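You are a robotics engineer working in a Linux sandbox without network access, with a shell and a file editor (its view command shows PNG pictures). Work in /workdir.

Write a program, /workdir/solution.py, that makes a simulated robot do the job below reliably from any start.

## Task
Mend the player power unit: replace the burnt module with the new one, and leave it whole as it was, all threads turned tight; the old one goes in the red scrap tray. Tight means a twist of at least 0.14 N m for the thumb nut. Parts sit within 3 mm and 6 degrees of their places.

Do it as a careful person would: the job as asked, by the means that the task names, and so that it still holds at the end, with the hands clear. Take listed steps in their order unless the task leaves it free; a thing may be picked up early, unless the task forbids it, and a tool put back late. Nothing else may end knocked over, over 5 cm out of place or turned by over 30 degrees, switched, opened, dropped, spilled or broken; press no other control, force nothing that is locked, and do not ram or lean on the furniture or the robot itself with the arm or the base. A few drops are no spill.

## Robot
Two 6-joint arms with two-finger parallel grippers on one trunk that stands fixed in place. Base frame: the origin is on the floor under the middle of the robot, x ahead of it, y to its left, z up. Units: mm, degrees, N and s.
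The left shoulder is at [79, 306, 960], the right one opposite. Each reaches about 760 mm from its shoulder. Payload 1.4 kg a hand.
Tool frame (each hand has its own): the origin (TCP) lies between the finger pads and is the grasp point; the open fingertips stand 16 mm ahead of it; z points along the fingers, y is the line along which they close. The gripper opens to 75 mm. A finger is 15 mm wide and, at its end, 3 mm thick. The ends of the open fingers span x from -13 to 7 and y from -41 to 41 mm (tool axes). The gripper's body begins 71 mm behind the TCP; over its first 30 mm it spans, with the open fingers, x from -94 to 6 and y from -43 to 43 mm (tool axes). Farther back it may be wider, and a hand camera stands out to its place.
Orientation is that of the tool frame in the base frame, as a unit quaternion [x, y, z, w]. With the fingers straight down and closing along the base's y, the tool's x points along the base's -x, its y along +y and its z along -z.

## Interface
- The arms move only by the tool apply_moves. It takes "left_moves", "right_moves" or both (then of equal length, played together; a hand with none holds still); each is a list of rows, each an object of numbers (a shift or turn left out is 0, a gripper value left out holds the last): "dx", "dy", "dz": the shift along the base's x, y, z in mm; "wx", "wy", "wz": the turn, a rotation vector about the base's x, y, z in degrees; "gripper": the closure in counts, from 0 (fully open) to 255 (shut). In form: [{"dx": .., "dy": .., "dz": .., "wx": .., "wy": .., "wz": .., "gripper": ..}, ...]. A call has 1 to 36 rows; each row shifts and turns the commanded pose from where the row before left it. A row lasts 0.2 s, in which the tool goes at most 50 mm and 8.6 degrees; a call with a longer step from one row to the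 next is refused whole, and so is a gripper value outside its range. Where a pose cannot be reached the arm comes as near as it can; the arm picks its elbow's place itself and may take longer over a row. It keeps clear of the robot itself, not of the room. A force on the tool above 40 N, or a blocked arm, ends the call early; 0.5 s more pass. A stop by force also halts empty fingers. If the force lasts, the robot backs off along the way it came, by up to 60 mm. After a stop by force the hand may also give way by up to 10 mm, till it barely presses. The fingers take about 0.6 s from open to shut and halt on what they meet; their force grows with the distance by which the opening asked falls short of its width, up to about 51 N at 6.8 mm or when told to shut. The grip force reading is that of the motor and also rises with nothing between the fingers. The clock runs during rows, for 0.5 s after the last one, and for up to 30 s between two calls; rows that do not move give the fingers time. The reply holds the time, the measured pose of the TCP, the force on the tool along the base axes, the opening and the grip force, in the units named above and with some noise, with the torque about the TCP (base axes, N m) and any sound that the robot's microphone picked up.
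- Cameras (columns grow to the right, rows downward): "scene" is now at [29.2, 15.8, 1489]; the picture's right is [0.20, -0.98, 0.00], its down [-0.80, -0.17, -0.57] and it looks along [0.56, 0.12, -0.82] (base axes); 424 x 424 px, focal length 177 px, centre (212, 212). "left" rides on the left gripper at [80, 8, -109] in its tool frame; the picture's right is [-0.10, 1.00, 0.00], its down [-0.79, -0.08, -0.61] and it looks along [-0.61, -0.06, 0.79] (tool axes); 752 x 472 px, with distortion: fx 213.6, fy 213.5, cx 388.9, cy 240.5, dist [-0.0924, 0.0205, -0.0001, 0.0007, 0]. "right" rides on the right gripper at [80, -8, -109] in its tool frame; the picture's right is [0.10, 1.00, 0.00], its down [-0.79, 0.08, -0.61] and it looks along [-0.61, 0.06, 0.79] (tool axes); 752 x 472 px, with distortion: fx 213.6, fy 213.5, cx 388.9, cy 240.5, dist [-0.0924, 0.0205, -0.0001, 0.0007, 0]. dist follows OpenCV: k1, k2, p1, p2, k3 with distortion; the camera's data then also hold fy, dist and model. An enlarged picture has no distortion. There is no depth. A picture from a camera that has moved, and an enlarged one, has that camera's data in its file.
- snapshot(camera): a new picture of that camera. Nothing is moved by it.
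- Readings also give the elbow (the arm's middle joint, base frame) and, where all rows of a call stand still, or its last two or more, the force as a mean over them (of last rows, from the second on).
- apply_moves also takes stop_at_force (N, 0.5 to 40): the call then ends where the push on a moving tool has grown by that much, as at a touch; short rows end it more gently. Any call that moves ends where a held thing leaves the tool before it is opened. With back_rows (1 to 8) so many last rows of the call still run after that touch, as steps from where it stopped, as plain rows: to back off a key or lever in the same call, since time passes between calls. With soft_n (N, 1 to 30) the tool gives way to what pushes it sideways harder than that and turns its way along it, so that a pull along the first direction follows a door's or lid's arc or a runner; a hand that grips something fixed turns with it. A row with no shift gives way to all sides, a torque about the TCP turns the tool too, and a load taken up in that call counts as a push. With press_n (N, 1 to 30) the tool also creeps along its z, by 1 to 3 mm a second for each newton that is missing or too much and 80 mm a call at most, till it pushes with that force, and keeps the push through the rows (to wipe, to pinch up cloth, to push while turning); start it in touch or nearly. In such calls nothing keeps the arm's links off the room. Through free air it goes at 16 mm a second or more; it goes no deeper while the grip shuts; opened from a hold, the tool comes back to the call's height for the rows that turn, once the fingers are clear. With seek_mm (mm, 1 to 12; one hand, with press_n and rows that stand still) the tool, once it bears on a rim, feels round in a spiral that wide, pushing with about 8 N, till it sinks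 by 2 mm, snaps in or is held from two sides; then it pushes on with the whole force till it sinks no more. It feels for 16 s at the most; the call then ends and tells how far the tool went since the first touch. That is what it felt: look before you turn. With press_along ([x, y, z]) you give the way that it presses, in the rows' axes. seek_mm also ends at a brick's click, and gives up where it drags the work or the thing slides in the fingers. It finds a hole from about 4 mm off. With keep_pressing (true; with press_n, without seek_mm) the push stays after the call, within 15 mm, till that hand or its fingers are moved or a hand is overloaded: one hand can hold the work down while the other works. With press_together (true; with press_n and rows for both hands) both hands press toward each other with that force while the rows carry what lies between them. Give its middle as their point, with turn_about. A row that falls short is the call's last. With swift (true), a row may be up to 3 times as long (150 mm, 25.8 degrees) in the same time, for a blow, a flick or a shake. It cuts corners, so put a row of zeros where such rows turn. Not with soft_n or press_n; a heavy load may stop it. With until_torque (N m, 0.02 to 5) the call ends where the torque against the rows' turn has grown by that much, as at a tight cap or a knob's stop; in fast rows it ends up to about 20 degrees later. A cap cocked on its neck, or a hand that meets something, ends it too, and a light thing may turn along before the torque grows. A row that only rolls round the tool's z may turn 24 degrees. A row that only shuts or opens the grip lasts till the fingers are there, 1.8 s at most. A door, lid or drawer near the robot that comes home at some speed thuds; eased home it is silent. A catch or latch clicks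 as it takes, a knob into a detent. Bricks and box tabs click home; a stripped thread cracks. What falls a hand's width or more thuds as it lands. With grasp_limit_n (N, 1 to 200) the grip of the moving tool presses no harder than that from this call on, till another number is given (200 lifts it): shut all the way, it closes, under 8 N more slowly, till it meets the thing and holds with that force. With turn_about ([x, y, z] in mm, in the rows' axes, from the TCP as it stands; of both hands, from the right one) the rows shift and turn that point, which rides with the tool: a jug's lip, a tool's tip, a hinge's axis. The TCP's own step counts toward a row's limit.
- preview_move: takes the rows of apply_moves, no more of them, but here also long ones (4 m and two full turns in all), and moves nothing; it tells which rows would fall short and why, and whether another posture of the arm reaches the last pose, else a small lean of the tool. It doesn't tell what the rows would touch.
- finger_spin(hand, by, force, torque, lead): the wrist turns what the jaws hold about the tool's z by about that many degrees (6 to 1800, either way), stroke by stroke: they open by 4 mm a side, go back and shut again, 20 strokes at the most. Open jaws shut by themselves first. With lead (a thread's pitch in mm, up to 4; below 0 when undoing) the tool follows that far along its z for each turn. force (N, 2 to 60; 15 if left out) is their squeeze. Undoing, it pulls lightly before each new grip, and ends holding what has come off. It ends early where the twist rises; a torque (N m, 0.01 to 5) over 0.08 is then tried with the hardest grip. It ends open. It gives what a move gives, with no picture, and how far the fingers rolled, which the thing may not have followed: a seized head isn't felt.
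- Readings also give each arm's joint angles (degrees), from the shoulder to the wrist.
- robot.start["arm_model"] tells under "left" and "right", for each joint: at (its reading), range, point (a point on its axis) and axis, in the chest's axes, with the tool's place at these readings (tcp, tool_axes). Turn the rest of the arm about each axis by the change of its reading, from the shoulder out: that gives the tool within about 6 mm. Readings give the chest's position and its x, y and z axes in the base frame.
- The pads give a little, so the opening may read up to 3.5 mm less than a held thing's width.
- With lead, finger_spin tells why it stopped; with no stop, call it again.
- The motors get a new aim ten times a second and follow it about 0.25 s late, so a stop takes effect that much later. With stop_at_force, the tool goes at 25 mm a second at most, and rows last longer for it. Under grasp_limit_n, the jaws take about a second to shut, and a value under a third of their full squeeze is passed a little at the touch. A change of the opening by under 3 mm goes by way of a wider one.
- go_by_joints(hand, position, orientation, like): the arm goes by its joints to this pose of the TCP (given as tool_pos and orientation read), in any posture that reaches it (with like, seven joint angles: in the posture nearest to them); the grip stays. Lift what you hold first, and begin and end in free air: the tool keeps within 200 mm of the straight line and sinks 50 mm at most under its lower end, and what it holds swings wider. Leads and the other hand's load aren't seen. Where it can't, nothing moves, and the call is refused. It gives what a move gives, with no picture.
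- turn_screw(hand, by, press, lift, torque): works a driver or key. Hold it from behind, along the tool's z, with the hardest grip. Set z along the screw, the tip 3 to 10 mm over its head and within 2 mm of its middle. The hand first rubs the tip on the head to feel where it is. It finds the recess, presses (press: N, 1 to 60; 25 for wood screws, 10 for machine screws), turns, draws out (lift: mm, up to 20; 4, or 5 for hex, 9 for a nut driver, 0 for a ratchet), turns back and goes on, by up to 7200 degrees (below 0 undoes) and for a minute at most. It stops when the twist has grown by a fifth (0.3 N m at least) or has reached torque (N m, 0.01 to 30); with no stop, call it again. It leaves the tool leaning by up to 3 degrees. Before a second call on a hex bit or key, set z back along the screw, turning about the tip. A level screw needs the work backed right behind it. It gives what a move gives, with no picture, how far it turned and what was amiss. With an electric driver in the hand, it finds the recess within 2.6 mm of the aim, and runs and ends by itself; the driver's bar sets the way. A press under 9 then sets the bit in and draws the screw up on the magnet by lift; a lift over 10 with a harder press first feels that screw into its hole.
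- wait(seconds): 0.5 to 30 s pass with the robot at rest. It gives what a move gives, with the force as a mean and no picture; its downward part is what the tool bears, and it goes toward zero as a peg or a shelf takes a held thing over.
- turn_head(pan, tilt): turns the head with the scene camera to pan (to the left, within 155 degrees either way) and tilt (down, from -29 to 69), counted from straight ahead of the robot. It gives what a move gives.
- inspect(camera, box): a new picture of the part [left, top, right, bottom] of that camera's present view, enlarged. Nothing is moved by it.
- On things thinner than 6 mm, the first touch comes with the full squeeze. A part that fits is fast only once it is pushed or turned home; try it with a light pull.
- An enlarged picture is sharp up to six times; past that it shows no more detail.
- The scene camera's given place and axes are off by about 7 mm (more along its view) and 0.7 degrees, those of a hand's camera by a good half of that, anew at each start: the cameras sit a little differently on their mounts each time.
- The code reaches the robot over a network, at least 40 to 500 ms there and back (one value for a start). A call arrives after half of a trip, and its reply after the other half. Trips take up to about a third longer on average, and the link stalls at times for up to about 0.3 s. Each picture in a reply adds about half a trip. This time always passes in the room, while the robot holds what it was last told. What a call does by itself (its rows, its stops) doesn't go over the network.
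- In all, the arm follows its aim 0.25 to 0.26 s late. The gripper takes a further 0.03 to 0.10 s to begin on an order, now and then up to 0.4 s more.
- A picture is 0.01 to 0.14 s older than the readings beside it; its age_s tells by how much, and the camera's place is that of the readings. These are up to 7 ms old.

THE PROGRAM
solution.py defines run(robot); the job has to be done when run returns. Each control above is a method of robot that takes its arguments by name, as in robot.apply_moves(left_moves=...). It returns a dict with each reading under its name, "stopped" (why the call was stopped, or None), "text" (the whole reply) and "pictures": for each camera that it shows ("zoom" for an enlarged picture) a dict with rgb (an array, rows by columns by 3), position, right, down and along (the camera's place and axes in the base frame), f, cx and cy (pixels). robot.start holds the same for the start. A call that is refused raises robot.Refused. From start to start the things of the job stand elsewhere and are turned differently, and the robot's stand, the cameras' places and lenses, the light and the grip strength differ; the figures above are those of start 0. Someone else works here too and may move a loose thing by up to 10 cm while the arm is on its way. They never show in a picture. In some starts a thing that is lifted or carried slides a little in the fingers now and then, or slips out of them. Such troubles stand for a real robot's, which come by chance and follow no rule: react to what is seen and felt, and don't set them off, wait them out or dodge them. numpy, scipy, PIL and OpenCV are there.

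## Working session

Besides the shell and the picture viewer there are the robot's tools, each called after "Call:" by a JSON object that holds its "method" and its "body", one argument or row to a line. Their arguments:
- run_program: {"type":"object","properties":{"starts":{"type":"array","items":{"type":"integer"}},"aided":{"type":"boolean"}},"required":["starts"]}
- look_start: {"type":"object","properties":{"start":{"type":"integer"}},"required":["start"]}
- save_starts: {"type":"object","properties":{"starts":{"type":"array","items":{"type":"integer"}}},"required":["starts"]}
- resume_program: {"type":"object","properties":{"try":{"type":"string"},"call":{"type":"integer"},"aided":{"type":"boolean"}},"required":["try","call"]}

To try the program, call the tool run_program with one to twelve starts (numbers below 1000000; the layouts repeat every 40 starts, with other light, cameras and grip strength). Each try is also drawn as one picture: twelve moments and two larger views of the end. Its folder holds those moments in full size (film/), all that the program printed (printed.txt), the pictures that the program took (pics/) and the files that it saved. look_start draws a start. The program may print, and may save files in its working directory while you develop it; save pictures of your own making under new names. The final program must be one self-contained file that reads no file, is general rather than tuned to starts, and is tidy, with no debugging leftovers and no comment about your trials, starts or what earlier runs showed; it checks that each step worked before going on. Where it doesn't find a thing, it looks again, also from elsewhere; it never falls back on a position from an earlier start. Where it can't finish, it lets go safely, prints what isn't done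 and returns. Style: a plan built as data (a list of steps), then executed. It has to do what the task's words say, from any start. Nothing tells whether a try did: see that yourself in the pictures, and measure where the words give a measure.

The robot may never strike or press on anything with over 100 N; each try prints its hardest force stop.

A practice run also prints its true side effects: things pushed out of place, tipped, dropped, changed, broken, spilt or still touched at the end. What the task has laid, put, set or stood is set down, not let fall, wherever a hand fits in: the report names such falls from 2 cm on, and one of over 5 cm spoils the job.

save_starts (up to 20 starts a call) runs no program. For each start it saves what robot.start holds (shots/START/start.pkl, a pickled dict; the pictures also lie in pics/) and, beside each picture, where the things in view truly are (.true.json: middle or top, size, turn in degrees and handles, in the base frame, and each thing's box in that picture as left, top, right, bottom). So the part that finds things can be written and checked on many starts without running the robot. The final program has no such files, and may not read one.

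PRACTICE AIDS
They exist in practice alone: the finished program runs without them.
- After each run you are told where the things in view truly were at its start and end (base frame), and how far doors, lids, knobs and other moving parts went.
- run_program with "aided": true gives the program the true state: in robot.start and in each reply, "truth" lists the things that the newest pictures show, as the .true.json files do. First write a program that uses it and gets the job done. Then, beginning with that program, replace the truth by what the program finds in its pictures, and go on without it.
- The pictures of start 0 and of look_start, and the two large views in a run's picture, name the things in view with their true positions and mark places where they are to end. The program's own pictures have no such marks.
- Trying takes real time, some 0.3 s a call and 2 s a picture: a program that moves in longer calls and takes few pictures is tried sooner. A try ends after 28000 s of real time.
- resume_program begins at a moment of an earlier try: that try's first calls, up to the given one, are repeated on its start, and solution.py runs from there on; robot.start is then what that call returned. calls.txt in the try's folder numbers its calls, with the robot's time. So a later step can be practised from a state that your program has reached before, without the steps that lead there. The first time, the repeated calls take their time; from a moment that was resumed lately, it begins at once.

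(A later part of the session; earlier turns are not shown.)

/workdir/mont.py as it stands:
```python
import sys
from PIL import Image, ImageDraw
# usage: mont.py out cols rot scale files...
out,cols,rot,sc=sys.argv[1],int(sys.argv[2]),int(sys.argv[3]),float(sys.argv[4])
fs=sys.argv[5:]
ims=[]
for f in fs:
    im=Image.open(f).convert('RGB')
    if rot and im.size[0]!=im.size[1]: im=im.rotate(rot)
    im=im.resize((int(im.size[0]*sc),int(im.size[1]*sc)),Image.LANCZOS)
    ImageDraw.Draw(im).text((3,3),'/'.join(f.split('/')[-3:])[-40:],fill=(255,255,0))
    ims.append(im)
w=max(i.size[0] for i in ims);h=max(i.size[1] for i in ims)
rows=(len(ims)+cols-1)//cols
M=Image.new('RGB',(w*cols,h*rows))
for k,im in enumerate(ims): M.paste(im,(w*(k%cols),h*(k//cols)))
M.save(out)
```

```bash
cd /workdir/runs; grep -l until_torque */calls.txt | tr '\n' ' '; echo; grep -l finger_spin */calls.txt | tr '\n' ' '; echo; grep -h -i "torque" */log.txt */printed.txt | grep -i -E "stopped|twist" | cut -c1-260 | head -30; head -c 600 041_start25/calls.txt
```

```text
009_start27/calls.txt 010_start27/calls.txt 032_start0/calls.txt 032_start2/calls.txt 032_start3/calls.txt 032_start7/calls.txt 033_start3/calls.txt 034_start3/calls.txt 
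867.6 #420 l tighten<screw_on U [77.6 -6.1 58.3] F [0.0, 0.2, 0.3] op 33.0  the twist at the wrist rose to the torque asked for ['fingers rolled: 150.0', 'strokes: 4', 'stopped: the twist at the wrist rose to the torque asked for']
1130.4 #546 l tighten<screw_on U [79.8  0.8 68.6] F [-0.3, -0.5, 0.2] op 34.3  the twist at the wrist rose to the torque asked for ['fingers rolled: 464.0', 'strokes: 6', 'stopped: the twist at the wrist rose to the torque asked for']
1287.1 #604 l tighten<screw_on U [-77.5   1.   67.5] F [-0.5, 0.4, 0.2] op 33.4  the twist at the wrist rose to the torque asked for ['fingers rolled: 423.0', 'strokes: 5', 'stopped: the twist at the wrist rose to the torque asked for']
928.4 #455 l tighten<screw_on U [76.9 -2.3 58.6] F [1.4, -0.4, -1.1] op 75.3  the twist at the wrist rose to the torque asked for ['fingers rolled: 645.0', 'strokes: 7', 'stopped: the twist at the wrist rose to the torque asked for']
1198.8 #582 l tighten<screw_on U [-79.1   0.6  57.3] F [0.2, -0.9, -0.9] op 33.5  the twist at the wrist rose to the torque asked for ['fingers rolled: 610.0', 'strokes: 6', 'stopped: the twist at the wrist rose to the torque asked for']
1132.5 #610 l tighten<screw_on U [77.2 -2.5 59.8] F [-1.4, -0.4, -0.8] op 32.7  the twist at the wrist rose to the torque asked for ['fingers rolled: 197.0', 'strokes: 4', 'stopped: the twist at the wrist rose to the torque asked for']
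1354.5 #662 l tighten<screw_on U [-76.4   1.6  57.7] F [-0.4, -0.4, 0.7] op 52.1  the twist at the wrist rose to the torque asked for ['fingers rolled: 511.0', 'strokes: 8', 'stopped: the twist at the wrist rose to the torque asked for']
 74.1 #30 l  U [-78.7  -1.4  59. ] F [-0.5, -0.5, -0.4] op 33.9  the twist at the wrist rose to the torque asked for ['fingers rolled: 0.0', 'strokes: 2', 'stopped: the twist at the wrist rose to the torque asked for']
0.1 ['chest axes: [[1.0, 0.0, 0.0], [0.0, 1.0, 0.0], [0.0, 0.0, 1.0]]', 'head pan, tilt: [12.1, 54.9]', 'fingers rolled: 0.0', 'strokes: 2', 'stopped: the twist at the wrist rose to the torque asked for']
 88.3 #32 l  U [-77.5  -0.5  59.7] F [0.0, -0.3, 0.5] op 32.4  the twist at the wrist rose to the torque asked for ['fingers rolled: 0.0', 'strokes: 2', 'stopped: the twist at the wrist rose to the torque asked for']
0.14 ['chest axes: [[1.0, 0.0, 0.0], [0.0, 1.0, 0.0], [0.0, 0.0, 1.0]]', 'head pan, tilt: [12.1, 54.9]', 'fingers rolled: 0.0', 'strokes: 2', 'stopped: the twist at the wrist rose to the torque asked for']
102.8 #34 l  U [-77.3   0.4  60.2] F [0.4, -0.7, 0.0] op 32.4  the twist at the wrist rose to the torque asked for ['fingers rolled: 10.0', 'strokes: 2', 'stopped: the twist at the wrist rose to the torque asked for']
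0.2 ['chest axes: [[1.0, 0.0, 0.0], [0.0, 1.0, 0.0], [0.0, 0.0, 1.0]]', 'head pan, tilt: [12.1, 54.9]', 'fingers rolled: 10.0', 'strokes: 2', 'stopped: the twist at the wrist rose to the torque asked for']
dict_keys(['stopped', 'text', 't', 'left_tool_pos', 'left_orientation', 'left_contact_force', 'left_ft_torque', 'left_opening', 'left_gripper_force', 'left_joint angles', 'left_elbow', 'right_tool_pos', 'right_orientation', 'right_contact_force', 'right_ft_tor
head pan, tilt: [11.8, 55.0] dict_keys(['stopped', 'text', 't', 'left_tool_pos', 'left_orientation', 'left_contact_force', 'left_ft_torque', 'left_opening', 'left_gripper_force', 'left_joint angles', 'left_elbow', 'left hand out of reach, approached as far as 
1 1.8 s turn_head
2 5.4 s apply_moves
3 7.6 s apply_moves
4 7.7 s snapshot
5 7.8 s inspect
6 7.9 s inspect
7 8.1 s inspect
8 23.5 s apply_moves
9 23.6 s inspect
10 24.4 s inspect
11 37.7 s apply_moves
12 37.8 s inspect
13 39.8 s apply_moves
14 39.9 s inspect
15 41.2 s apply_moves
16 42.2 s apply_moves
17 43.4 s apply_moves
18 46.1 s apply_moves
19 48.7 s apply_moves
20 49.9 s apply_moves
21 51.1 s apply_moves
22 52.1 s apply_moves
23 53.4 s apply_moves
24 53.5 s inspect
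25 57.9 s apply_moves
26 58.0 s inspect
27 59.8 s apply_moves
28 59.9 s inspect
29 61.3 s apply_moves
30 61.4 s inspect
31 62
```

```bash
cd /workdir/runs; sed -n '/===== 12/,/===== 13/p' 041_start25/log.txt | grep -v "settle<turn_nut" | cut -c1-135 | sed -n '20,200p' | grep -v "^ *[0-9.]* #[0-9]* v[0-9]*_cover" | head -70
```

```text
916.1 #484 v197_rightnut l sc 0.61 n 66 d [ 0.3 -0.1  0.7] [-0.  -0.9  0. ] 0.2s
918.9 #485 l settle<offer U [78.5 -0.8 78.1] F [-0.4, -0.3, 0.5] op 20.3   
918.9 #487 v199_rightnut l sc 0.95 n 38 d [ 0.1 -0.1 -0.3] [ 0.1 -0.7 -0.2] 0.4s
918.9 #487 v200_rightnut l sc 0.61 n 66 d [-0.1  0.2 -0.2] [ 0.2 -1.2  0.1] 0.5s
921.5 #488 l gauge<offer U [56.8  2.8 76.9] F [1.4, -1.0, -0.3] op 20.3   
922.3 #489 l gauge<offer U [56.8  2.6 68.1] F [-1.0, -0.1, 0.5] op 20.3   
923.4 #490 l sink<lower U [56.9  2.2 65.8] F [0.5, 0.3, 0.0] op 20.3   
924.4 #491 l sink<lower U [56.7  0.3 61.3] F [-0.1, -0.1, 1.7] op 20.3   
925.4 #492 l sink<lower U [56.6  0.4 61.1] F [-0.8, 0.0, 1.9] op 20.3   
      off right nut lower [-22.72   0.26  -1.31] tilt 0.7 [([58.0, -1.0, 59.0], 2, -103.0)]
926.4 #493 l shift<gauge U [56.6 -1.1 78.8] F [-0.8, -0.8, -0.8] op 20.3   
927.4 #494 l gauge<offer U [77.4  0.7 77.4] F [0.0, 0.4, -1.3] op 20.3   
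928.7 #496 l settle<feel_in U [80.2 -0.7 71.8] F [-0.5, 0.3, -1.0] op 20.3   
929.5 #497 l settle<feel_in U [80.3 -1.5 70.5] F [0.0, 0.6, -0.3] op 20.3   
930.3 #498 l settle<feel_in U [78.4  0.6 71.5] F [-1.5, -0.4, -0.9] op 20.3   
931.3 #499 l sink<lower U [78.6  1.4 69.8] F [-1.4, 0.2, 2.8] op 20.3   
932.3 #500 l sink<lower U [78.7  1.4 69.8] F [0.3, -0.1, 4.3] op 20.3   
      off right nut lower [0.12 1.16 8.74] tilt 0.2 [([81.0, -1.0, 68.0], 1, -104.0)]
      off right nut rub_in [0.12 1.16 8.74] tilt 0.2 [([81.0, -1.0, 68.0], 1, -104.0)]
933.5 #501 l push<rub_in U [78.8  1.4 70. ] F [0.9, 0.3, 2.5] op 20.3 lead -3.7  
939.8 #502 l rub_in<feel_in U [76.8  0.8 66.1] F [0.8, -0.6, -0.4] op 20.2 lead -3.6  
940.8 #503 l sink<lower U [77.7  0.7 65.7] F [1.2, 0.7, 5.1] op 20.2   
      off right nut lower [-0.97  0.4   4.62] tilt 0.5 [([79.0, -1.0, 64.0], 0, -105.0)]
      off right nut feel_in [-0.97  0.4   4.62] tilt 0.5 [([79.0, -1.0, 64.0], 0, -105.0)]
942.0 #504 l push<screw_on U [77.4  0.8 65.7] F [-1.7, 0.1, 0.6] op 20.2 lead -1.2  
943.0 #505 l grip<screw_on U [77.3  1.  64.8] F [0.7, 0.7, 0.4] op 31.1 lead -1.2  
943.0 #507 v203_rightnut l sc 0.95 n 66 d [-0.4  0.8  0.2] [-0.2 -0.1  0.2] 0.1s
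      off right nut see_nut [-0.21  0.2   5.16] tilt 0.3 [([79.0, -1.0, 64.0], 0, -104.0)]
949.8 #509 l turn_nut<screw_on U [77.8  0.7 66. ] F [2.9, -0.2, -0.2] op 31.1   
956.5 #511 l turn_nut<screw_on U [77.6  0.4 65.3] F [0.8, -0.7, -0.7] op 31.8   
962.8 #513 l turn_nut<screw_on U [78.1  0.4 65.1] F [1.8, -0.9, -0.6] op 30.9   
969.9 #516 l turn_nut<screw_on U [79.   0.3 65.3] F [0.8, -0.1, 0.5] op 31.5   
969.9 #518 v205_rightnut l sc 0.97 n 66 d [-0.3  0.6  0.2] [-0.2 -0.1  0.1] 0.1s
      off right nut see_nut [-0.17  0.16  3.53] tilt 0.2 [([78.0, -1.0, 62.0], 0, -169.0)]
977.5 #520 l turn_nut<screw_on U [76.9  0.4 64.4] F [1.4, -1.2, 0.2] op 31.6   
983.7 #522 l turn_nut<screw_on U [79.1 -0.2 64.3] F [1.0, -0.9, -0.8] op 31.6   
990.9 #525 l turn_nut<screw_on U [78.8 -1.1 63.9] F [0.3, -0.5, 0.2] op 31.2   
997.2 #527 l turn_nut<screw_on U [76.5  0.6 63.8] F [0.5, 0.4, -1.0] op 31.7   
997.2 #529 v207_rightnut l sc 0.95 n 66 d [ 0.   0.5 -0.1] [-0.  -0.1  0.1] 0.2s
      off right nut see_nut [-0.    0.14  1.58] tilt 0.1 [([78.0, 0.0, 60.0], 0, 120.0)]
1005.0 #531 l turn_nut<screw_on U [77.1  1.1 62.5] F [1.0, 0.5, 0.8] op 31.0   
1011.2 #533 l turn_nut<screw_on U [78.9  0.6 61.9] F [1.6, -1.5, -0.6] op 31.6   
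1017.5 #535 l turn_nut<screw_on U [77.5 -0.4 62.5] F [0.9, -0.4, -0.5] op 31.7   
1021.1 #537 l turn_nut<screw_on U [91.2  2.4 60.2] F [-1.5, 1.1, 0.8] op 18.7  stopped in row 10 (left hand): the held thing left the t
!!!!! screw_on right nut: the left arm stopped in row 10 (left hand): the held thing left the tool; the commanded pose is now the measu
1022.4 #538 l withdraw<recover U [90.4  3.2 94. ] F [-0.4, 0.2, -0.2] op 18.7   
1025.8 #539 l travel<close_in U [75.4  2.5 94.4] F [0.4, -0.1, 0.0] op 35.9   
1027.1 #541 l settle<close_in U [77.4 -1.7 73.7] F [0.5, 0.0, -0.1] op 35.9   
1028.6 #543 l settle<close_in U [77.9  0.7 61.4] F [-1.4, 0.3, 0.9] op 35.9   
1028.6 #545 v211_rightnut l sc 0.97 n 66 d [ 0.   0.6 -0. ] [-0.1  0.1  0.1] 0.1s
      off right nut see_nut [-0.01  0.18  0.15] tilt 0.1 [([78.0, 1.0, 59.0], 0, -128.0)]
1036.0 #547 l turn_nut<screw_on U [78.6 -0.9 61. ] F [0.6, -1.8, 0.1] op 31.7   
1042.3 #549 l turn_nut<screw_on U [79.9  2.3 62.1] F [0.9, -0.8, -0.4] op 31.6   
1045.2 #550 l settle<tighten U [75.1 -1.9 60.2] F [-1.7, 1.4, 0.2] Mz 0.01 op 31.6   
1046.0 #551 l settle<tighten U [78.5 -1.2 60.7] F [1.5, -0.2, 0.4] Mz -0.01 op 31.6   
1046.8 #552 l settle<tighten U [78.3  0.1 61.4] F [-0.4, 0.2, -0.3] Mz -0.03 op 31.6   
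1048.1 #553 l grip<tighten U [77.5  0.4 61.1] F [-0.5, 0.0, 0.4] Mz -0.08 op 20.3   
1049.3 #554 l push<tighten U [76.8 -0.1 59.8] F [-2.5, 0.8, 7.3] Mz 0.0 op 20.3 lead -21.2  
1050.3 #555 l tighten<screw_on U [77.6 -0.3 59.6] F [-1.0, -0.4, 8.6] Mz 0.32 op 20.2 lead -21.1  
1051.3 #556 l tighten<screw_on U [77.9 -0.2 59.7] F [0.5, 0.1, 9.8] Mz 0.23 op 19.9 lead -21.1  
1052.3 #557 l tighten<screw_on U [77.9 -0.1 59.5] F [-0.4, -0.6, 8.7] Mz 0.31 op 19.9 lead -21.1  
1053.5 #558 l push<tighten U [78.5 -0.7 60.7] F [-2.4, 1.6, 1.3] Mz 0.05 op 19.9   
1054.9 #559 l grip<tighten U [78.6 -0.2 60.9] F [0.1, 0.2, 0.4] Mz -0.04 op 32.0 lead -1.3  
1054.9 #561 v213_rightnut l sc 0.97 n 66 d [-0.5  0.   0.1] [-0.  -0.2  0. ] 0.2s
      off right nut see_nut [-0.19  0.02  0.08] tilt 0.2 [([79.0, 0.0, 59.0], 0, -140.0)]
1057.4 #562 l shift<screw_on U [78.4  3.3 93.4] F [0.1, -0.4, -0.9] op 32.0   
===== 13 ('screw_on', 'left nut') 1057.4 #562 00:12:19 cpu 315
```

```bash
cd /workdir/runs; python3 - <<'E'
import re,glob
for f in sorted(glob.glob('0[34]*/log.txt')):
    if int(f[:3])<35: continue
    L=open(f).read(); out=[]
    for m in re.finditer(r"===== \d+ \('(unscrew|screw_on)'.*?(?======|\Z)",L,re.S):
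        h=[float(x.split()[-1]) for x in re.findall(r'see_nut \[([^\]]*)\]',m.group(0))]
        if h: out.append(m.group(1)[0]+':'+' '.join('%.1f'%x for x in h[:9]))
    if out: print(f[:-8],' | '.join(out))
E
sed -n '/===== 3/,/===== 4/p' 041_start11/log.txt | sed -n '/DROPPED/,$p' | grep -v "settle<turn_nut" | cut -c1-170 | head -40
```

```text
037_start1 u:-0.2 0.9 2.4 3.4 4.0 4.4 | u:-0.9 0.6 2.0 2.8 3.3 3.8 3.9 3.8 | s:3.9 2.1 0.5 0.1 -0.8 | s:3.9 2.0 -0.0 0.7 -0.9
037_start1000 u:0.0 1.3 2.5 4.0 4.7 | u:-0.1 1.6 2.5 3.7 4.4 4.4
037_start1002 u:0.3 2.2 2.8 4.1 5.0 | u:-0.1 1.8 3.2 4.2 5.6
037_start25 u:0.1 1.2 2.5 3.8 4.6 | u:-0.1 1.3 2.8 3.9 4.8
040_start15 u:-0.2 1.2 2.3 3.6 4.7 4.9 | u:-0.4 0.7 2.1 3.4 4.1 4.3 | s:5.1 3.1 1.4 0.3 0.2 | s:4.6 2.8 0.8 -0.1
040_start2 u:0.1 1.6 2.8 4.0 5.0 | u:0.2 1.6 2.7 3.9 4.6 | s:5.1 3.3 1.1 0.2 -0.0 | s:4.9 3.0 1.4 0.2 0.1
040_start25 u:0.1 1.4 2.5 3.9 4.8 | u:0.0 1.4 2.5 3.9 5.2
040_start34 u:-0.2 1.0 2.4 3.6 4.3 4.5 | u:-0.2 1.5 2.6 3.8 5.0 5.0 | s:4.4 2.3 0.7 0.3 | s:4.4 2.5 0.5 -0.5
041_start11 u:0.1 1.4 2.6 3.9 5.0 | u:-0.0 1.5 2.7 4.1 5.1 4.5 4.8 5.2
041_start25 u:0.1 1.3 2.6 4.1 4.7 | u:0.0 1.2 2.5 3.6 4.7 5.0 | s:5.2 3.5 1.6 0.1 0.1 | s:4.8 2.8 1.3 0.1 -0.5 0.2
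041_start34 u:-0.2 0.9 2.2 3.5 4.4 4.5 | u:-0.1 1.4 2.6 3.8 4.7 | s:5.0 3.2 1.1 0.1 0.1 0.1 0.1 | s:4.6 3.0 1.0 -0.1
041_start7 u:-0.2 1.3 2.3 3.6 4.7 4.9 | u:-0.2 1.3 2.3 3.3 4.6 4.6 | s:4.8 3.0 1.1 0.1 0.1 -0.1 -0.0 -0.1 | s:4.5 3.1 1.4 -0.5 -0.6 -0.6 -0.4 -0.3 -0.4
   DROPPED right nut [([77.0, 0.0, 64.0], 0, -155.0)]
!!!!! unscrew right nut: the left arm DROP TEST row 2 of 20
338.3 #141 l travel<stand_back U [-187.4 -214.7  222.4] F [0.3, -0.2, -0.6] op 14.7   
338.3 #145 v043_find_rightnut s ['1.00 [432. 147. 812.] y14 t0', '0.40 [730. 703. 756.] y-0 t180'] 2.1s
349.0 #146 l travel<go_over U [ 79.2   1.5 146.6] F [-0.5, 0.5, -0.3] op 49.8   
349.0 #147 v044_find_rightnut l ['0.86 [431. 148. 808.] y2 t0'] 2.7s
349.0 #148 v045_rightnut l sc 0.89 n 66 d [-1.3  0.7  4.1] [ 0.  -0.3 -0.1] 1.9s
349.0 #148 v046_rightnut l sc 0.57 n 94 d [-1.3 -0.5 -4.1] [ 1.  -0.1 -0.4] 2.1s
      off right nut on_seat [-1.04 -0.67  1.55] tilt 0.2 [([77.0, 0.0, 64.0], 0, -155.0)]
!!!!! unscrew right nut: the right nut lies on its seat
360.5 #149 l travel<close_in U [75.  -0.7 95.8] F [1.0, 1.0, 0.9] op 35.8   
360.5 #150 v047_cover l sc 1.00 n 499 d [-0.5 -0.6 -1.4] [-0.3  0.1  0. ] 1.4s
363.9 #151 l settle<close_in U [77.1 -0.4 74.8] F [-1.0, 1.3, 0.9] op 35.8   
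363.9 #152 v048_cover l sc 1.00 n 477 d [ 0.2 -0.3 -0.3] [-0.1 -0.   0.1] 0.1s
366.1 #153 l settle<close_in U [76.2 -0.8 61. ] F [-0.5, 0.5, -0.1] op 35.8   
366.1 #154 v049_cover l sc 1.00 n 462 d [-0.3 -0.1 -0. ] [-0.  -0.   0.1] 0.3s
366.1 #155 v050_rightnut l sc 1.00 n 66 d [ 0.5 -0.6  3.2] [-0.1  0.1  0.1] 0.2s
      off right nut see_nut [-0.87 -0.51  4.53] tilt 0.1 [([77.0, 0.0, 64.0], 0, -155.0)]
372.9 #158 l turn_nut<unscrew U [76.8 15.3 66.1] F [-1.3, 0.5, 0.4] op 19.2  stopped in row 8 (left hand): the held thing left the tool; the commanded pose is now the mea
!!!!! unscrew right nut: the left arm stopped in row 8 (left hand): the held thing left the tool; the commanded pose is now the measured one
374.4 #159 l withdraw<recover U [76.8 11.6 99.3] F [0.7, -0.5, -0.4] op 19.2   
377.7 #160 l travel<close_in U [79.9 -0.3 97.6] F [0.8, 0.2, 0.3] op 35.5   
377.7 #161 v051_cover l sc 1.00 n 490 d [ 0.1 -1.8 -0. ] [-0.1  0.  -0.1] 0.1s
379.9 #162 l settle<close_in U [77.7  0.1 79.2] F [0.3, 0.2, -0.5] op 35.5   
379.9 #163 v052_cover l sc 1.00 n 480 d [-1.4 -0.8 -0. ] [-0.1  0.   0.2] 0.1s
382.0 #164 l settle<close_in U [78.1  0.2 66.2] F [-1.1, -1.4, 0.8] op 35.5   
382.0 #165 v053_cover l sc 1.00 n 466 d [-0.4 -0.1  0. ] [ 0.  -0.   0.1] 0.3s
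382.0 #166 v054_rightnut l sc 1.00 n 66 d [-0.5 -0.7  0.2] [ 0.  -0.2 -0.1] 0.1s
      off right nut see_nut [-0.19 -0.18  4.81] tilt 0.2 [([77.0, 0.0, 64.0], 0, -153.0)]
391.0 #168 l turn_nut<unscrew U [78.  -0.3 63.4] F [1.4, -0.4, -0.5] op 31.8   
397.7 #170 l turn_nut<unscrew U [77.1  0.9 66.4] F [1.7, 0.0, -1.0] op 31.3   
404.6 #172 l turn_nut<unscrew U [78.1 -0.1 66.8] F [2.2, 0.2, -1.0] op 31.3   
404.6 #173 v055_cover l sc 1.00 n 470 d [ 2.2 -0.6  0.1] [ 0.  -0.   2.1] 0.5s
404.6 #174 v056_rightnut l sc 1.00 n 66 d [ 0.   0.3 -1. ] [ 0.  -0.1  0.1] 0.2s
      off right nut see_nut [0.03 0.1  5.19] tilt 0.1 [([77.0, 0.0, 64.0], 0, -153.0)]
408.2 #175 l settle<unscrew U [78.9  0.2 68. ] F [1.3, -0.4, 0.5] op 31.3   
409.3 #176 l settle<unscrew U [77.6  0.3 66.4] F [0.3, -0.8, -0.4] op 31.3   
411.1 #177 l grip<shut_on U [78.1  0.1 66.3] F [-0.3, 1.2, 0.8] op 20.7   
412.4 #178 l draw_off<unscrew U [80.  -2.3 71.9] F [-0.7, 1.8, -1.7] op 20.7   
413.9 #179 l draw_off<unscrew U [79.8 -0.4 84.5] F [0.7, 0.1, -1.2] op 20.7   
```

```bash
cd /workdir/runs; sed -n '/===== 10/,$p' 041_start11/log.txt | sed -n '/DROPPED/,$p' | cut -c1-200 | head -75
```

```text
   DROPPED clamp [([-135.0, -20.0, 5.0], 90)]
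!!!!! fit clamp: the left arm DROP TEST row 11 of 21
1046.6 #457 l travel<go_over U [-66.4 -40.8 102.6] F [-0.3, -0.2, 0.2] op 49.5   
1046.6 #458 v158_find_clamp l ['0.96 [419. 363. 754.] y-0 t90', '0.62 [529. 557. 755.] y106 t53', '0.53 [421. 254. 789.] y-90 t0', '0.49 [486. 470. 785.] y-163 t36'] 12.6s
1062.2 #459 l travel<go_over U [-132.1  -43.4   89. ] F [0.8, 0.1, 1.4] op 49.5   
1062.2 #460 v159_find_clamp l ['0.83 [418. 364. 753.] y180 t90', '0.51 [421. 312. 758.] y-2 t180', '0.32 [399. 446. 759.] y99 t149'] 8.8s
1062.2 #461 v160_clamp l sc 0.91 n 111 d [ 0.5 -0.5  0.2] [ 1.4  0.  -0.8] 1.9s
      off clamp on_seat [-128.45  -15.34  -24.79] tilt 88.7 [([-135.0, -20.0, 5.0], 90)]
1076.9 #462 l travel<stand_back U [-201.3 -199.6  226.5] F [0.9, 0.0, 0.4] op 49.5   
1081.5 #463 l travel<close_in U [-138.9  -19.6   47.2] F [0.3, 1.4, 0.6] op 74.5   
1081.5 #464 v161_clamp l sc 0.95 n 101 d [-1.   1.8  1.4] [-0.4 -0.1  0.2] 1.2s
1084.7 #465 l settle<close_in U [-138.8  -21.7   26. ] F [-0.1, -0.2, -0.3] op 74.5   
1084.7 #466 v162_clamp l sc 1.00 n 102 d [ 0.4 -0.5 -0.8] [-0.7  0.1  0.4] 0.8s
1087.4 #467 l settle<close_in U [-138.9  -20.7   14.2] F [0.4, 1.3, 3.5] op 74.4   
1088.7 #468 l grip<shut_on U [-138.4  -22.4   12.5] F [-0.4, 0.4, 0.6] op 56.8   
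!!!!! fit clamp: the fingers closed to 56.8 mm on the clamp, which is 64 wide
1090.2 #469 l withdraw<recover U [-136.7  -22.    47.2] F [-0.5, -0.2, -1.0] op 56.8   
1093.4 #470 l travel<go_over U [-143.3  -20.6  100.2] F [-2.5, -0.5, -0.1] op 49.5   
1093.4 #471 v163_find_clamp l ['0.93 [420. 364. 759.] y180 t90', '0.52 [426. 311. 758.] y-1 t180', '0.50 [514. 643. 755.] y106 t54', '0.39 [426. 254. 793.] y-96 t90'] 15.1s
1093.4 #472 v164_find_clamp l ['0.88 [420. 363. 758.] y180 t90'] 8.3s
1093.4 #473 v165_clamp l sc 0.88 n 102 d [-0.5  0.7  0.3] [ 2.5  0.2 -2. ] 2.5s
      off clamp on_seat [-127.83  -12.37  -20.21] tilt 87.7 [([-135.0, -17.0, 5.0], 90)]
1124.1 #474 l travel<stand_back U [-197.8 -195.3  223.1] F [0.7, 0.3, 2.1] op 49.5   
1128.1 #475 l travel<close_in U [-137.9  -18.    55.3] F [-1.5, -1.3, 1.5] op 74.6   
1128.1 #476 v166_clamp l sc 0.94 n 102 d [-1.2  4.9 -0.5] [-1.9 -0.4  1.5] 2.4s
1132.7 #477 l settle<close_in U [-139.7  -19.5   25.3] F [1.0, 0.5, 0.6] op 74.6   
1133.8 #478 l settle<close_in U [-139.1  -17.8   26.5] F [-0.9, -1.1, 0.8] op 74.6   
1133.8 #479 v167_clamp l sc 0.96 n 95 d [-0.4 -1.   0.5] [-0.6  0.1  0.4] 0.9s
1136.6 #480 l settle<close_in U [-139.2  -15.7   17. ] F [-0.2, 0.0, 1.1] op 74.6   
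1137.6 #481 l settle<close_in U [-138.7  -15.6   16.8] F [-1.0, 0.2, 2.7] op 74.6   
1138.7 #482 l settle<close_in U [-138.5  -15.6   16.5] F [-0.4, 1.1, 3.0] op 74.6   
1139.7 #483 l settle<close_in U [-138.8  -15.4   16.6] F [-0.5, 0.5, 3.9] op 74.6   
1141.0 #484 l grip<shut_on U [-138.4  -16.4   14.8] F [0.0, 0.0, 1.1] op 56.9   
!!!!! fit clamp: the fingers closed to 56.9 mm on the clamp, which is 64 wide
1142.5 #485 l withdraw<recover U [-137.5  -18.4   46.9] F [-0.2, 0.7, -0.6] op 56.9   
1146.2 #486 l travel<go_over U [-140.3  -16.5  100.2] F [-0.8, -0.4, -0.3] op 49.5   
1146.2 #487 v168_find_clamp l ['0.98 [428. 364. 753.] y-177 t90', '0.55 [491. 471. 781.] y14 t13', '0.53 [422. 254. 789.] y90 t0', '0.48 [452. 461. 787.] y16 t21'] 13.1s
1162.3 #488 l travel<go_over U [-138.1   -9.7  128.8] F [-0.9, -0.2, -1.3] op 49.5   
1162.3 #489 v169_find_clamp l ['0.89 [425. 366. 762.] y-177 t90', '0.52 [449. 311. 757.] y-1 t180', '0.51 [424. 312. 758.] y178 t0'] 8.1s
1162.3 #490 v170_clamp l sc 0.92 n 101 d [-0.8  1.7  0.1] [ 2.6  0.1 -4. ] 4.4s
      off clamp on_seat [-130.89   -7.59  -16.54] tilt 87.6 [([-137.0, -12.0, 5.0], 90)]
1178.5 #491 l travel<stand_back U [-202.4 -201.5  228.1] F [1.1, -0.1, 1.0] op 49.5   
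1183.4 #492 l travel<close_in U [-139.6  -13.9   51.2] F [0.8, 0.7, 1.4] op 74.7   
1183.4 #493 v171_clamp l sc 0.88 n 101 d [-2.3  4.7  3.3] [-5.   0.3  1.2] 4.5s
1189.2 #494 l settle<close_in U [-139.7   -9.5   36.6] F [-2.0, -0.4, 3.3] op 74.6   
1190.2 #495 l settle<close_in U [-139.5   -9.6   35.7] F [0.1, -0.1, 7.5] op 74.6   
1191.3 #496 l settle<close_in U [-139.4   -8.9   35.5] F [-0.6, -0.3, 8.3] op 74.7   
1192.4 #497 l settle<close_in U [-139.4   -9.    35.3] F [-2.2, -0.1, 9.2] op 74.7   
1192.4 #498 v172_clamp l sc 0.98 n 95 d [-0.4  1.2  1.3] [-1.1 -0.1  0.3] 1.3s
1195.5 #499 l settle<close_in U [-139.4   -7.3   39.7] F [-4.1, 0.6, 19.5] op 74.9   
1196.9 #500 l settle<close_in U [-141.1   -7.5   37.6] F [-5.2, 1.1, 29.8] op 75.0   
1198.2 #501 l settle<close_in U [-139.    -8.2   34. ] F [-6.2, 2.2, 34.4] op 75.0   
1199.8 #502 l settle<close_in U [-142.3  -10.    43.7] F [0.0, -0.2, 0.2] op 74.8  stopped in row 2 (left hand): the force on the tool passed its limit at 40 N (the readings are from after the stop); 
!!!!! fit clamp: the left arm stopped in row 2 (left hand): the force on the tool passed its limit at 40 N (the readings are from after the stop); the commanded pose is now the measured one
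1201.4 #503 l withdraw<recover U [-141.1   -9.1   68.2] F [-0.3, 0.0, -0.4] op 74.8   
1205.2 #504 l travel<go_over U [-138.8   -9.2  137.5] F [-2.3, 0.0, -0.5] op 49.4   
1205.2 #505 v173_find_clamp l ['0.99 [429. 369. 754.] y-177 t90', '0.62 [522. 520. 767.] y-66 t44', '0.54 [452. 313. 759.] y-1 t180', '0.54 [425. 314. 759.] y-1 t0'] 16.3s
1224.2 #506 l travel<go_over U [-144.1   -9.6   91.7] F [0.0, 0.0, -0.1] op 49.4   
1224.2 #507 v174_find_clamp l ['0.93 [427. 368. 763.] y-176 t90', '0.46 [426. 313. 758.] y179 t180', '0.32 [404. 449. 760.] y-77 t22'] 9.3s
1224.2 #508 v175_clamp l sc 0.89 n 111 d [ 0.  -0.4  0.4] [ 2.8  0.3 -2.8] 3.2s
      off clamp on_seat [-132.75   -6.65  -14.93] tilt 87.4 [([-137.0, -12.0, 5.0], 90)]
1241.4 #509 l travel<stand_back U [-199.6 -200.7  225.7] F [1.0, -0.5, 0.7] op 49.4   
1245.7 #510 l travel<close_in U [-143.1  -11.6   56.7] F [-0.7, -0.1, 1.4] op 74.5   
1245.7 #511 v176_clamp l sc 0.73 n 94 d [-2.2  5.5  0. ] [-1.9 -0.7  1.6] 3.5s
1251.3 #512 l settle<close_in U [-144.5   -9.1   30.8] F [0.4, -0.5, 1.2] op 74.5   
1251.3 #513 v177_clamp l sc 0.98 n 90 d [ 0.2 -1.3  0.6] [-1.6  0.4  1.4] 3.5s
1257.0 #514 l settle<close_in U [-141.8   -8.9   25.8] F [-1.5, -0.1, 4.4] op 74.4   
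1258.0 #515 l settle<close_in U [-141.5   -8.9   24.8] F [-3.1, 0.2, 7.6] op 74.4   
1259.2 #516 l settle<close_in U [-142.8   -9.1   24.7] F [-1.6, -0.2, 9.3] op 74.4   
1260.3 #517 l settle<close_in U [-142.7   -8.9   24.2] F [-3.0, 0.6, 11.3] op 74.4   
1261.6 #518 l grip<shut_on U [-143.6   -1.4   23.5] F [-0.7, -0.9, 7.5] op 57.0   
!!!!! fit clamp: the fingers closed to 57.0 mm on the clamp, which is 64 wide
1263.1 #519 l withdraw<recover U [-141.7  -14.2   38.9] F [0.4, 0.3, 0.1] op 57.4   
1266.6 #520 l travel<go_over U [-144.    -6.6  100.8] F [-0.2, -0.6, 0.1] op 50.7   
1266.6 #521 v178_find_clamp l ['0.95 [425. 368. 767.] y4 t90', '0.53 [429. 313. 758.] y-1 t180', '0.48 [525. 639. 755.] y-84 t126', '0.42 [547. 534. 756.] y107 t53'] 20.1s
```

```bash
cd /workdir/runs/041_start11; python3 ../../mont.py ../../v.png 3 0 0.7 v158_find_clamp.jpg v161_clamp.jpg v162_clamp.jpg v167_clamp.jpg v171_clamp.jpg v172_clamp.jpg; sed -n '/===== 10/,$p' log.txt | grep -E "grip<|!!!|let_go|off clamp" | cut -c1-150 | tail -42
```

```text
      off clamp on_seat [-132.38   -6.15  -13.73] tilt 87.6 [([-137.0, -12.0, 5.0], 90)]
1331.8 #536 l grip<shut_on U [-143.8  -20.6   45.7] F [0.1, 0.1, 6.6] op 64.7  stopped in row 1 (left hand): the force on the tool passed its limit at
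!!!!! fit clamp: the left arm stopped in row 1 (left hand): the force on the tool passed its limit at 42 N (the readings are from after the stop); the
      off clamp on_seat [-134.26   -6.63  -11.47] tilt 87.9 [([-137.0, -12.0, 5.0], 90)]
1390.0 #551 l grip<shut_on U [-145.8   -3.9   30.9] F [-1.5, 0.4, 8.8] op 57.0   
!!!!! fit clamp: the fingers closed to 57.0 mm on the clamp, which is 64 wide
      off clamp on_seat [-135.31   -6.14  -11.74] tilt 88.2 [([-137.0, -12.0, 5.0], 90)]
1449.3 #566 l grip<shut_on U [-147.1   -2.8   30.3] F [-4.3, -2.1, 12.6] op 57.1   
!!!!! fit clamp: the fingers closed to 57.1 mm on the clamp, which is 64 wide
      off clamp on_seat [-135.99   -7.43  -10.5 ] tilt 88.2 [([-137.0, -12.0, 5.0], 90)]
1509.2 #582 l grip<shut_on U [-146.3   -3.    28.5] F [-4.7, -1.3, 16.1] op 57.1   
!!!!! fit clamp: the fingers closed to 57.1 mm on the clamp, which is 64 wide
      off clamp on_seat [-136.95   -7.87   -9.89] tilt 88.2 [([-137.0, -12.0, 5.0], 90)]
1571.2 #597 l grip<shut_on U [-147.6   -3.1   29. ] F [-3.7, -1.8, 16.2] op 57.0   
!!!!! fit clamp: the fingers closed to 57.0 mm on the clamp, which is 64 wide
      off clamp on_seat [-138.18   -8.63   -9.79] tilt 88.3 [([-137.0, -12.0, 5.0], 90)]
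1632.2 #612 l grip<shut_on U [-148.7  -13.3   22.7] F [-0.1, 0.2, 1.7] op 62.0   
1666.4 #621 l grip<let_go U [ -69.2 -106.1   20.3] F [0.1, -0.4, 0.0] op 74.9 lead -1.3  
1668.2 #622 l shift<let_go U [ -70.4 -108.4   53.7] F [0.9, -0.5, -0.8] op 74.9   
1693.5 #632 l grip<shut_on U [ -68.4 -108.8   17. ] F [-0.6, 0.2, 0.4] op 62.3   
1720.0 #641 l grip<let_go U [ -67.8 -116.6   16.9] F [0.1, 0.1, -0.3] op 75.1 lead -1.0  
1721.7 #642 l shift<let_go U [ -68.  -117.9   51.8] F [0.9, -0.4, -0.9] op 75.1   
1737.3 #650 l grip<shut_on U [ -66.5 -116.    12.5] F [0.6, 0.3, 0.8] op 62.0   
1761.0 #659 l grip<let_go U [ -68.2 -118.6   12.8] F [-0.6, 0.6, 0.4] op 75.0 lead -0.7  
1762.8 #660 l shift<let_go U [ -70.8 -117.3   51. ] F [0.1, 0.2, -0.5] op 75.0   
1778.7 #668 l grip<shut_on U [ -67.2 -118.9   11.1] F [0.0, -0.2, 0.6] op 61.9   
1803.1 #678 l grip<let_go U [ -68.6 -117.7   10.2] F [0.0, 0.4, 0.6] op 75.0 lead -1.4  
1804.8 #679 l shift<let_go U [ -68.1 -117.4   47. ] F [0.5, -0.4, -0.4] op 75.0   
!!!!! fit clamp: the clamp does not come into a good grip
1822.6 #689 l grip<shut_on U [ -68.4 -116.9   10.3] F [0.0, -0.6, 1.8] op 62.0   
1854.3 #699 l grip<let_go U [ -68.4 -118.1   10.2] F [-0.3, -0.2, 0.7] op 75.2 lead -1.3  
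1856.0 #700 l shift<let_go U [ -69.9 -119.    46.9] F [-0.1, 1.1, -0.5] op 75.2   
1874.2 #710 l grip<shut_on U [ -69.  -117.9   10.7] F [-0.5, -0.7, -0.2] op 62.0   
1901.7 #720 l grip<let_go U [ -68.8 -117.2   10.3] F [-0.4, 0.2, -0.5] op 75.1 lead -1.6  
1903.3 #721 l shift<let_go U [ -68.8 -118.1   45.2] F [-0.7, -0.9, -0.1] op 75.1   
1918.8 #729 l grip<shut_on U [ -68.5 -117.2   10.5] F [-0.7, 0.4, 0.2] op 62.1   
1945.1 #739 l grip<let_go U [ -68.9 -117.2    8.5] F [0.0, -0.4, 0.7] op 75.0 lead -1.2  
1946.8 #740 l shift<let_go U [ -67.9 -117.9   45.5] F [0.6, 0.7, -0.7] op 75.0   
1961.6 #748 l grip<shut_on U [ -68.4 -117.4    9.6] F [1.6, -0.7, 2.4] op 62.1   
1987.0 #758 l grip<let_go U [ -68.7 -118.     9.4] F [-0.1, 0.0, 0.3] op 75.2 lead -1.3  
1988.7 #759 l shift<let_go U [ -69.5 -118.6   44.6] F [0.1, 0.1, -0.3] op 75.2   
!!!!! fit clamp: the clamp does not come into a good grip
```

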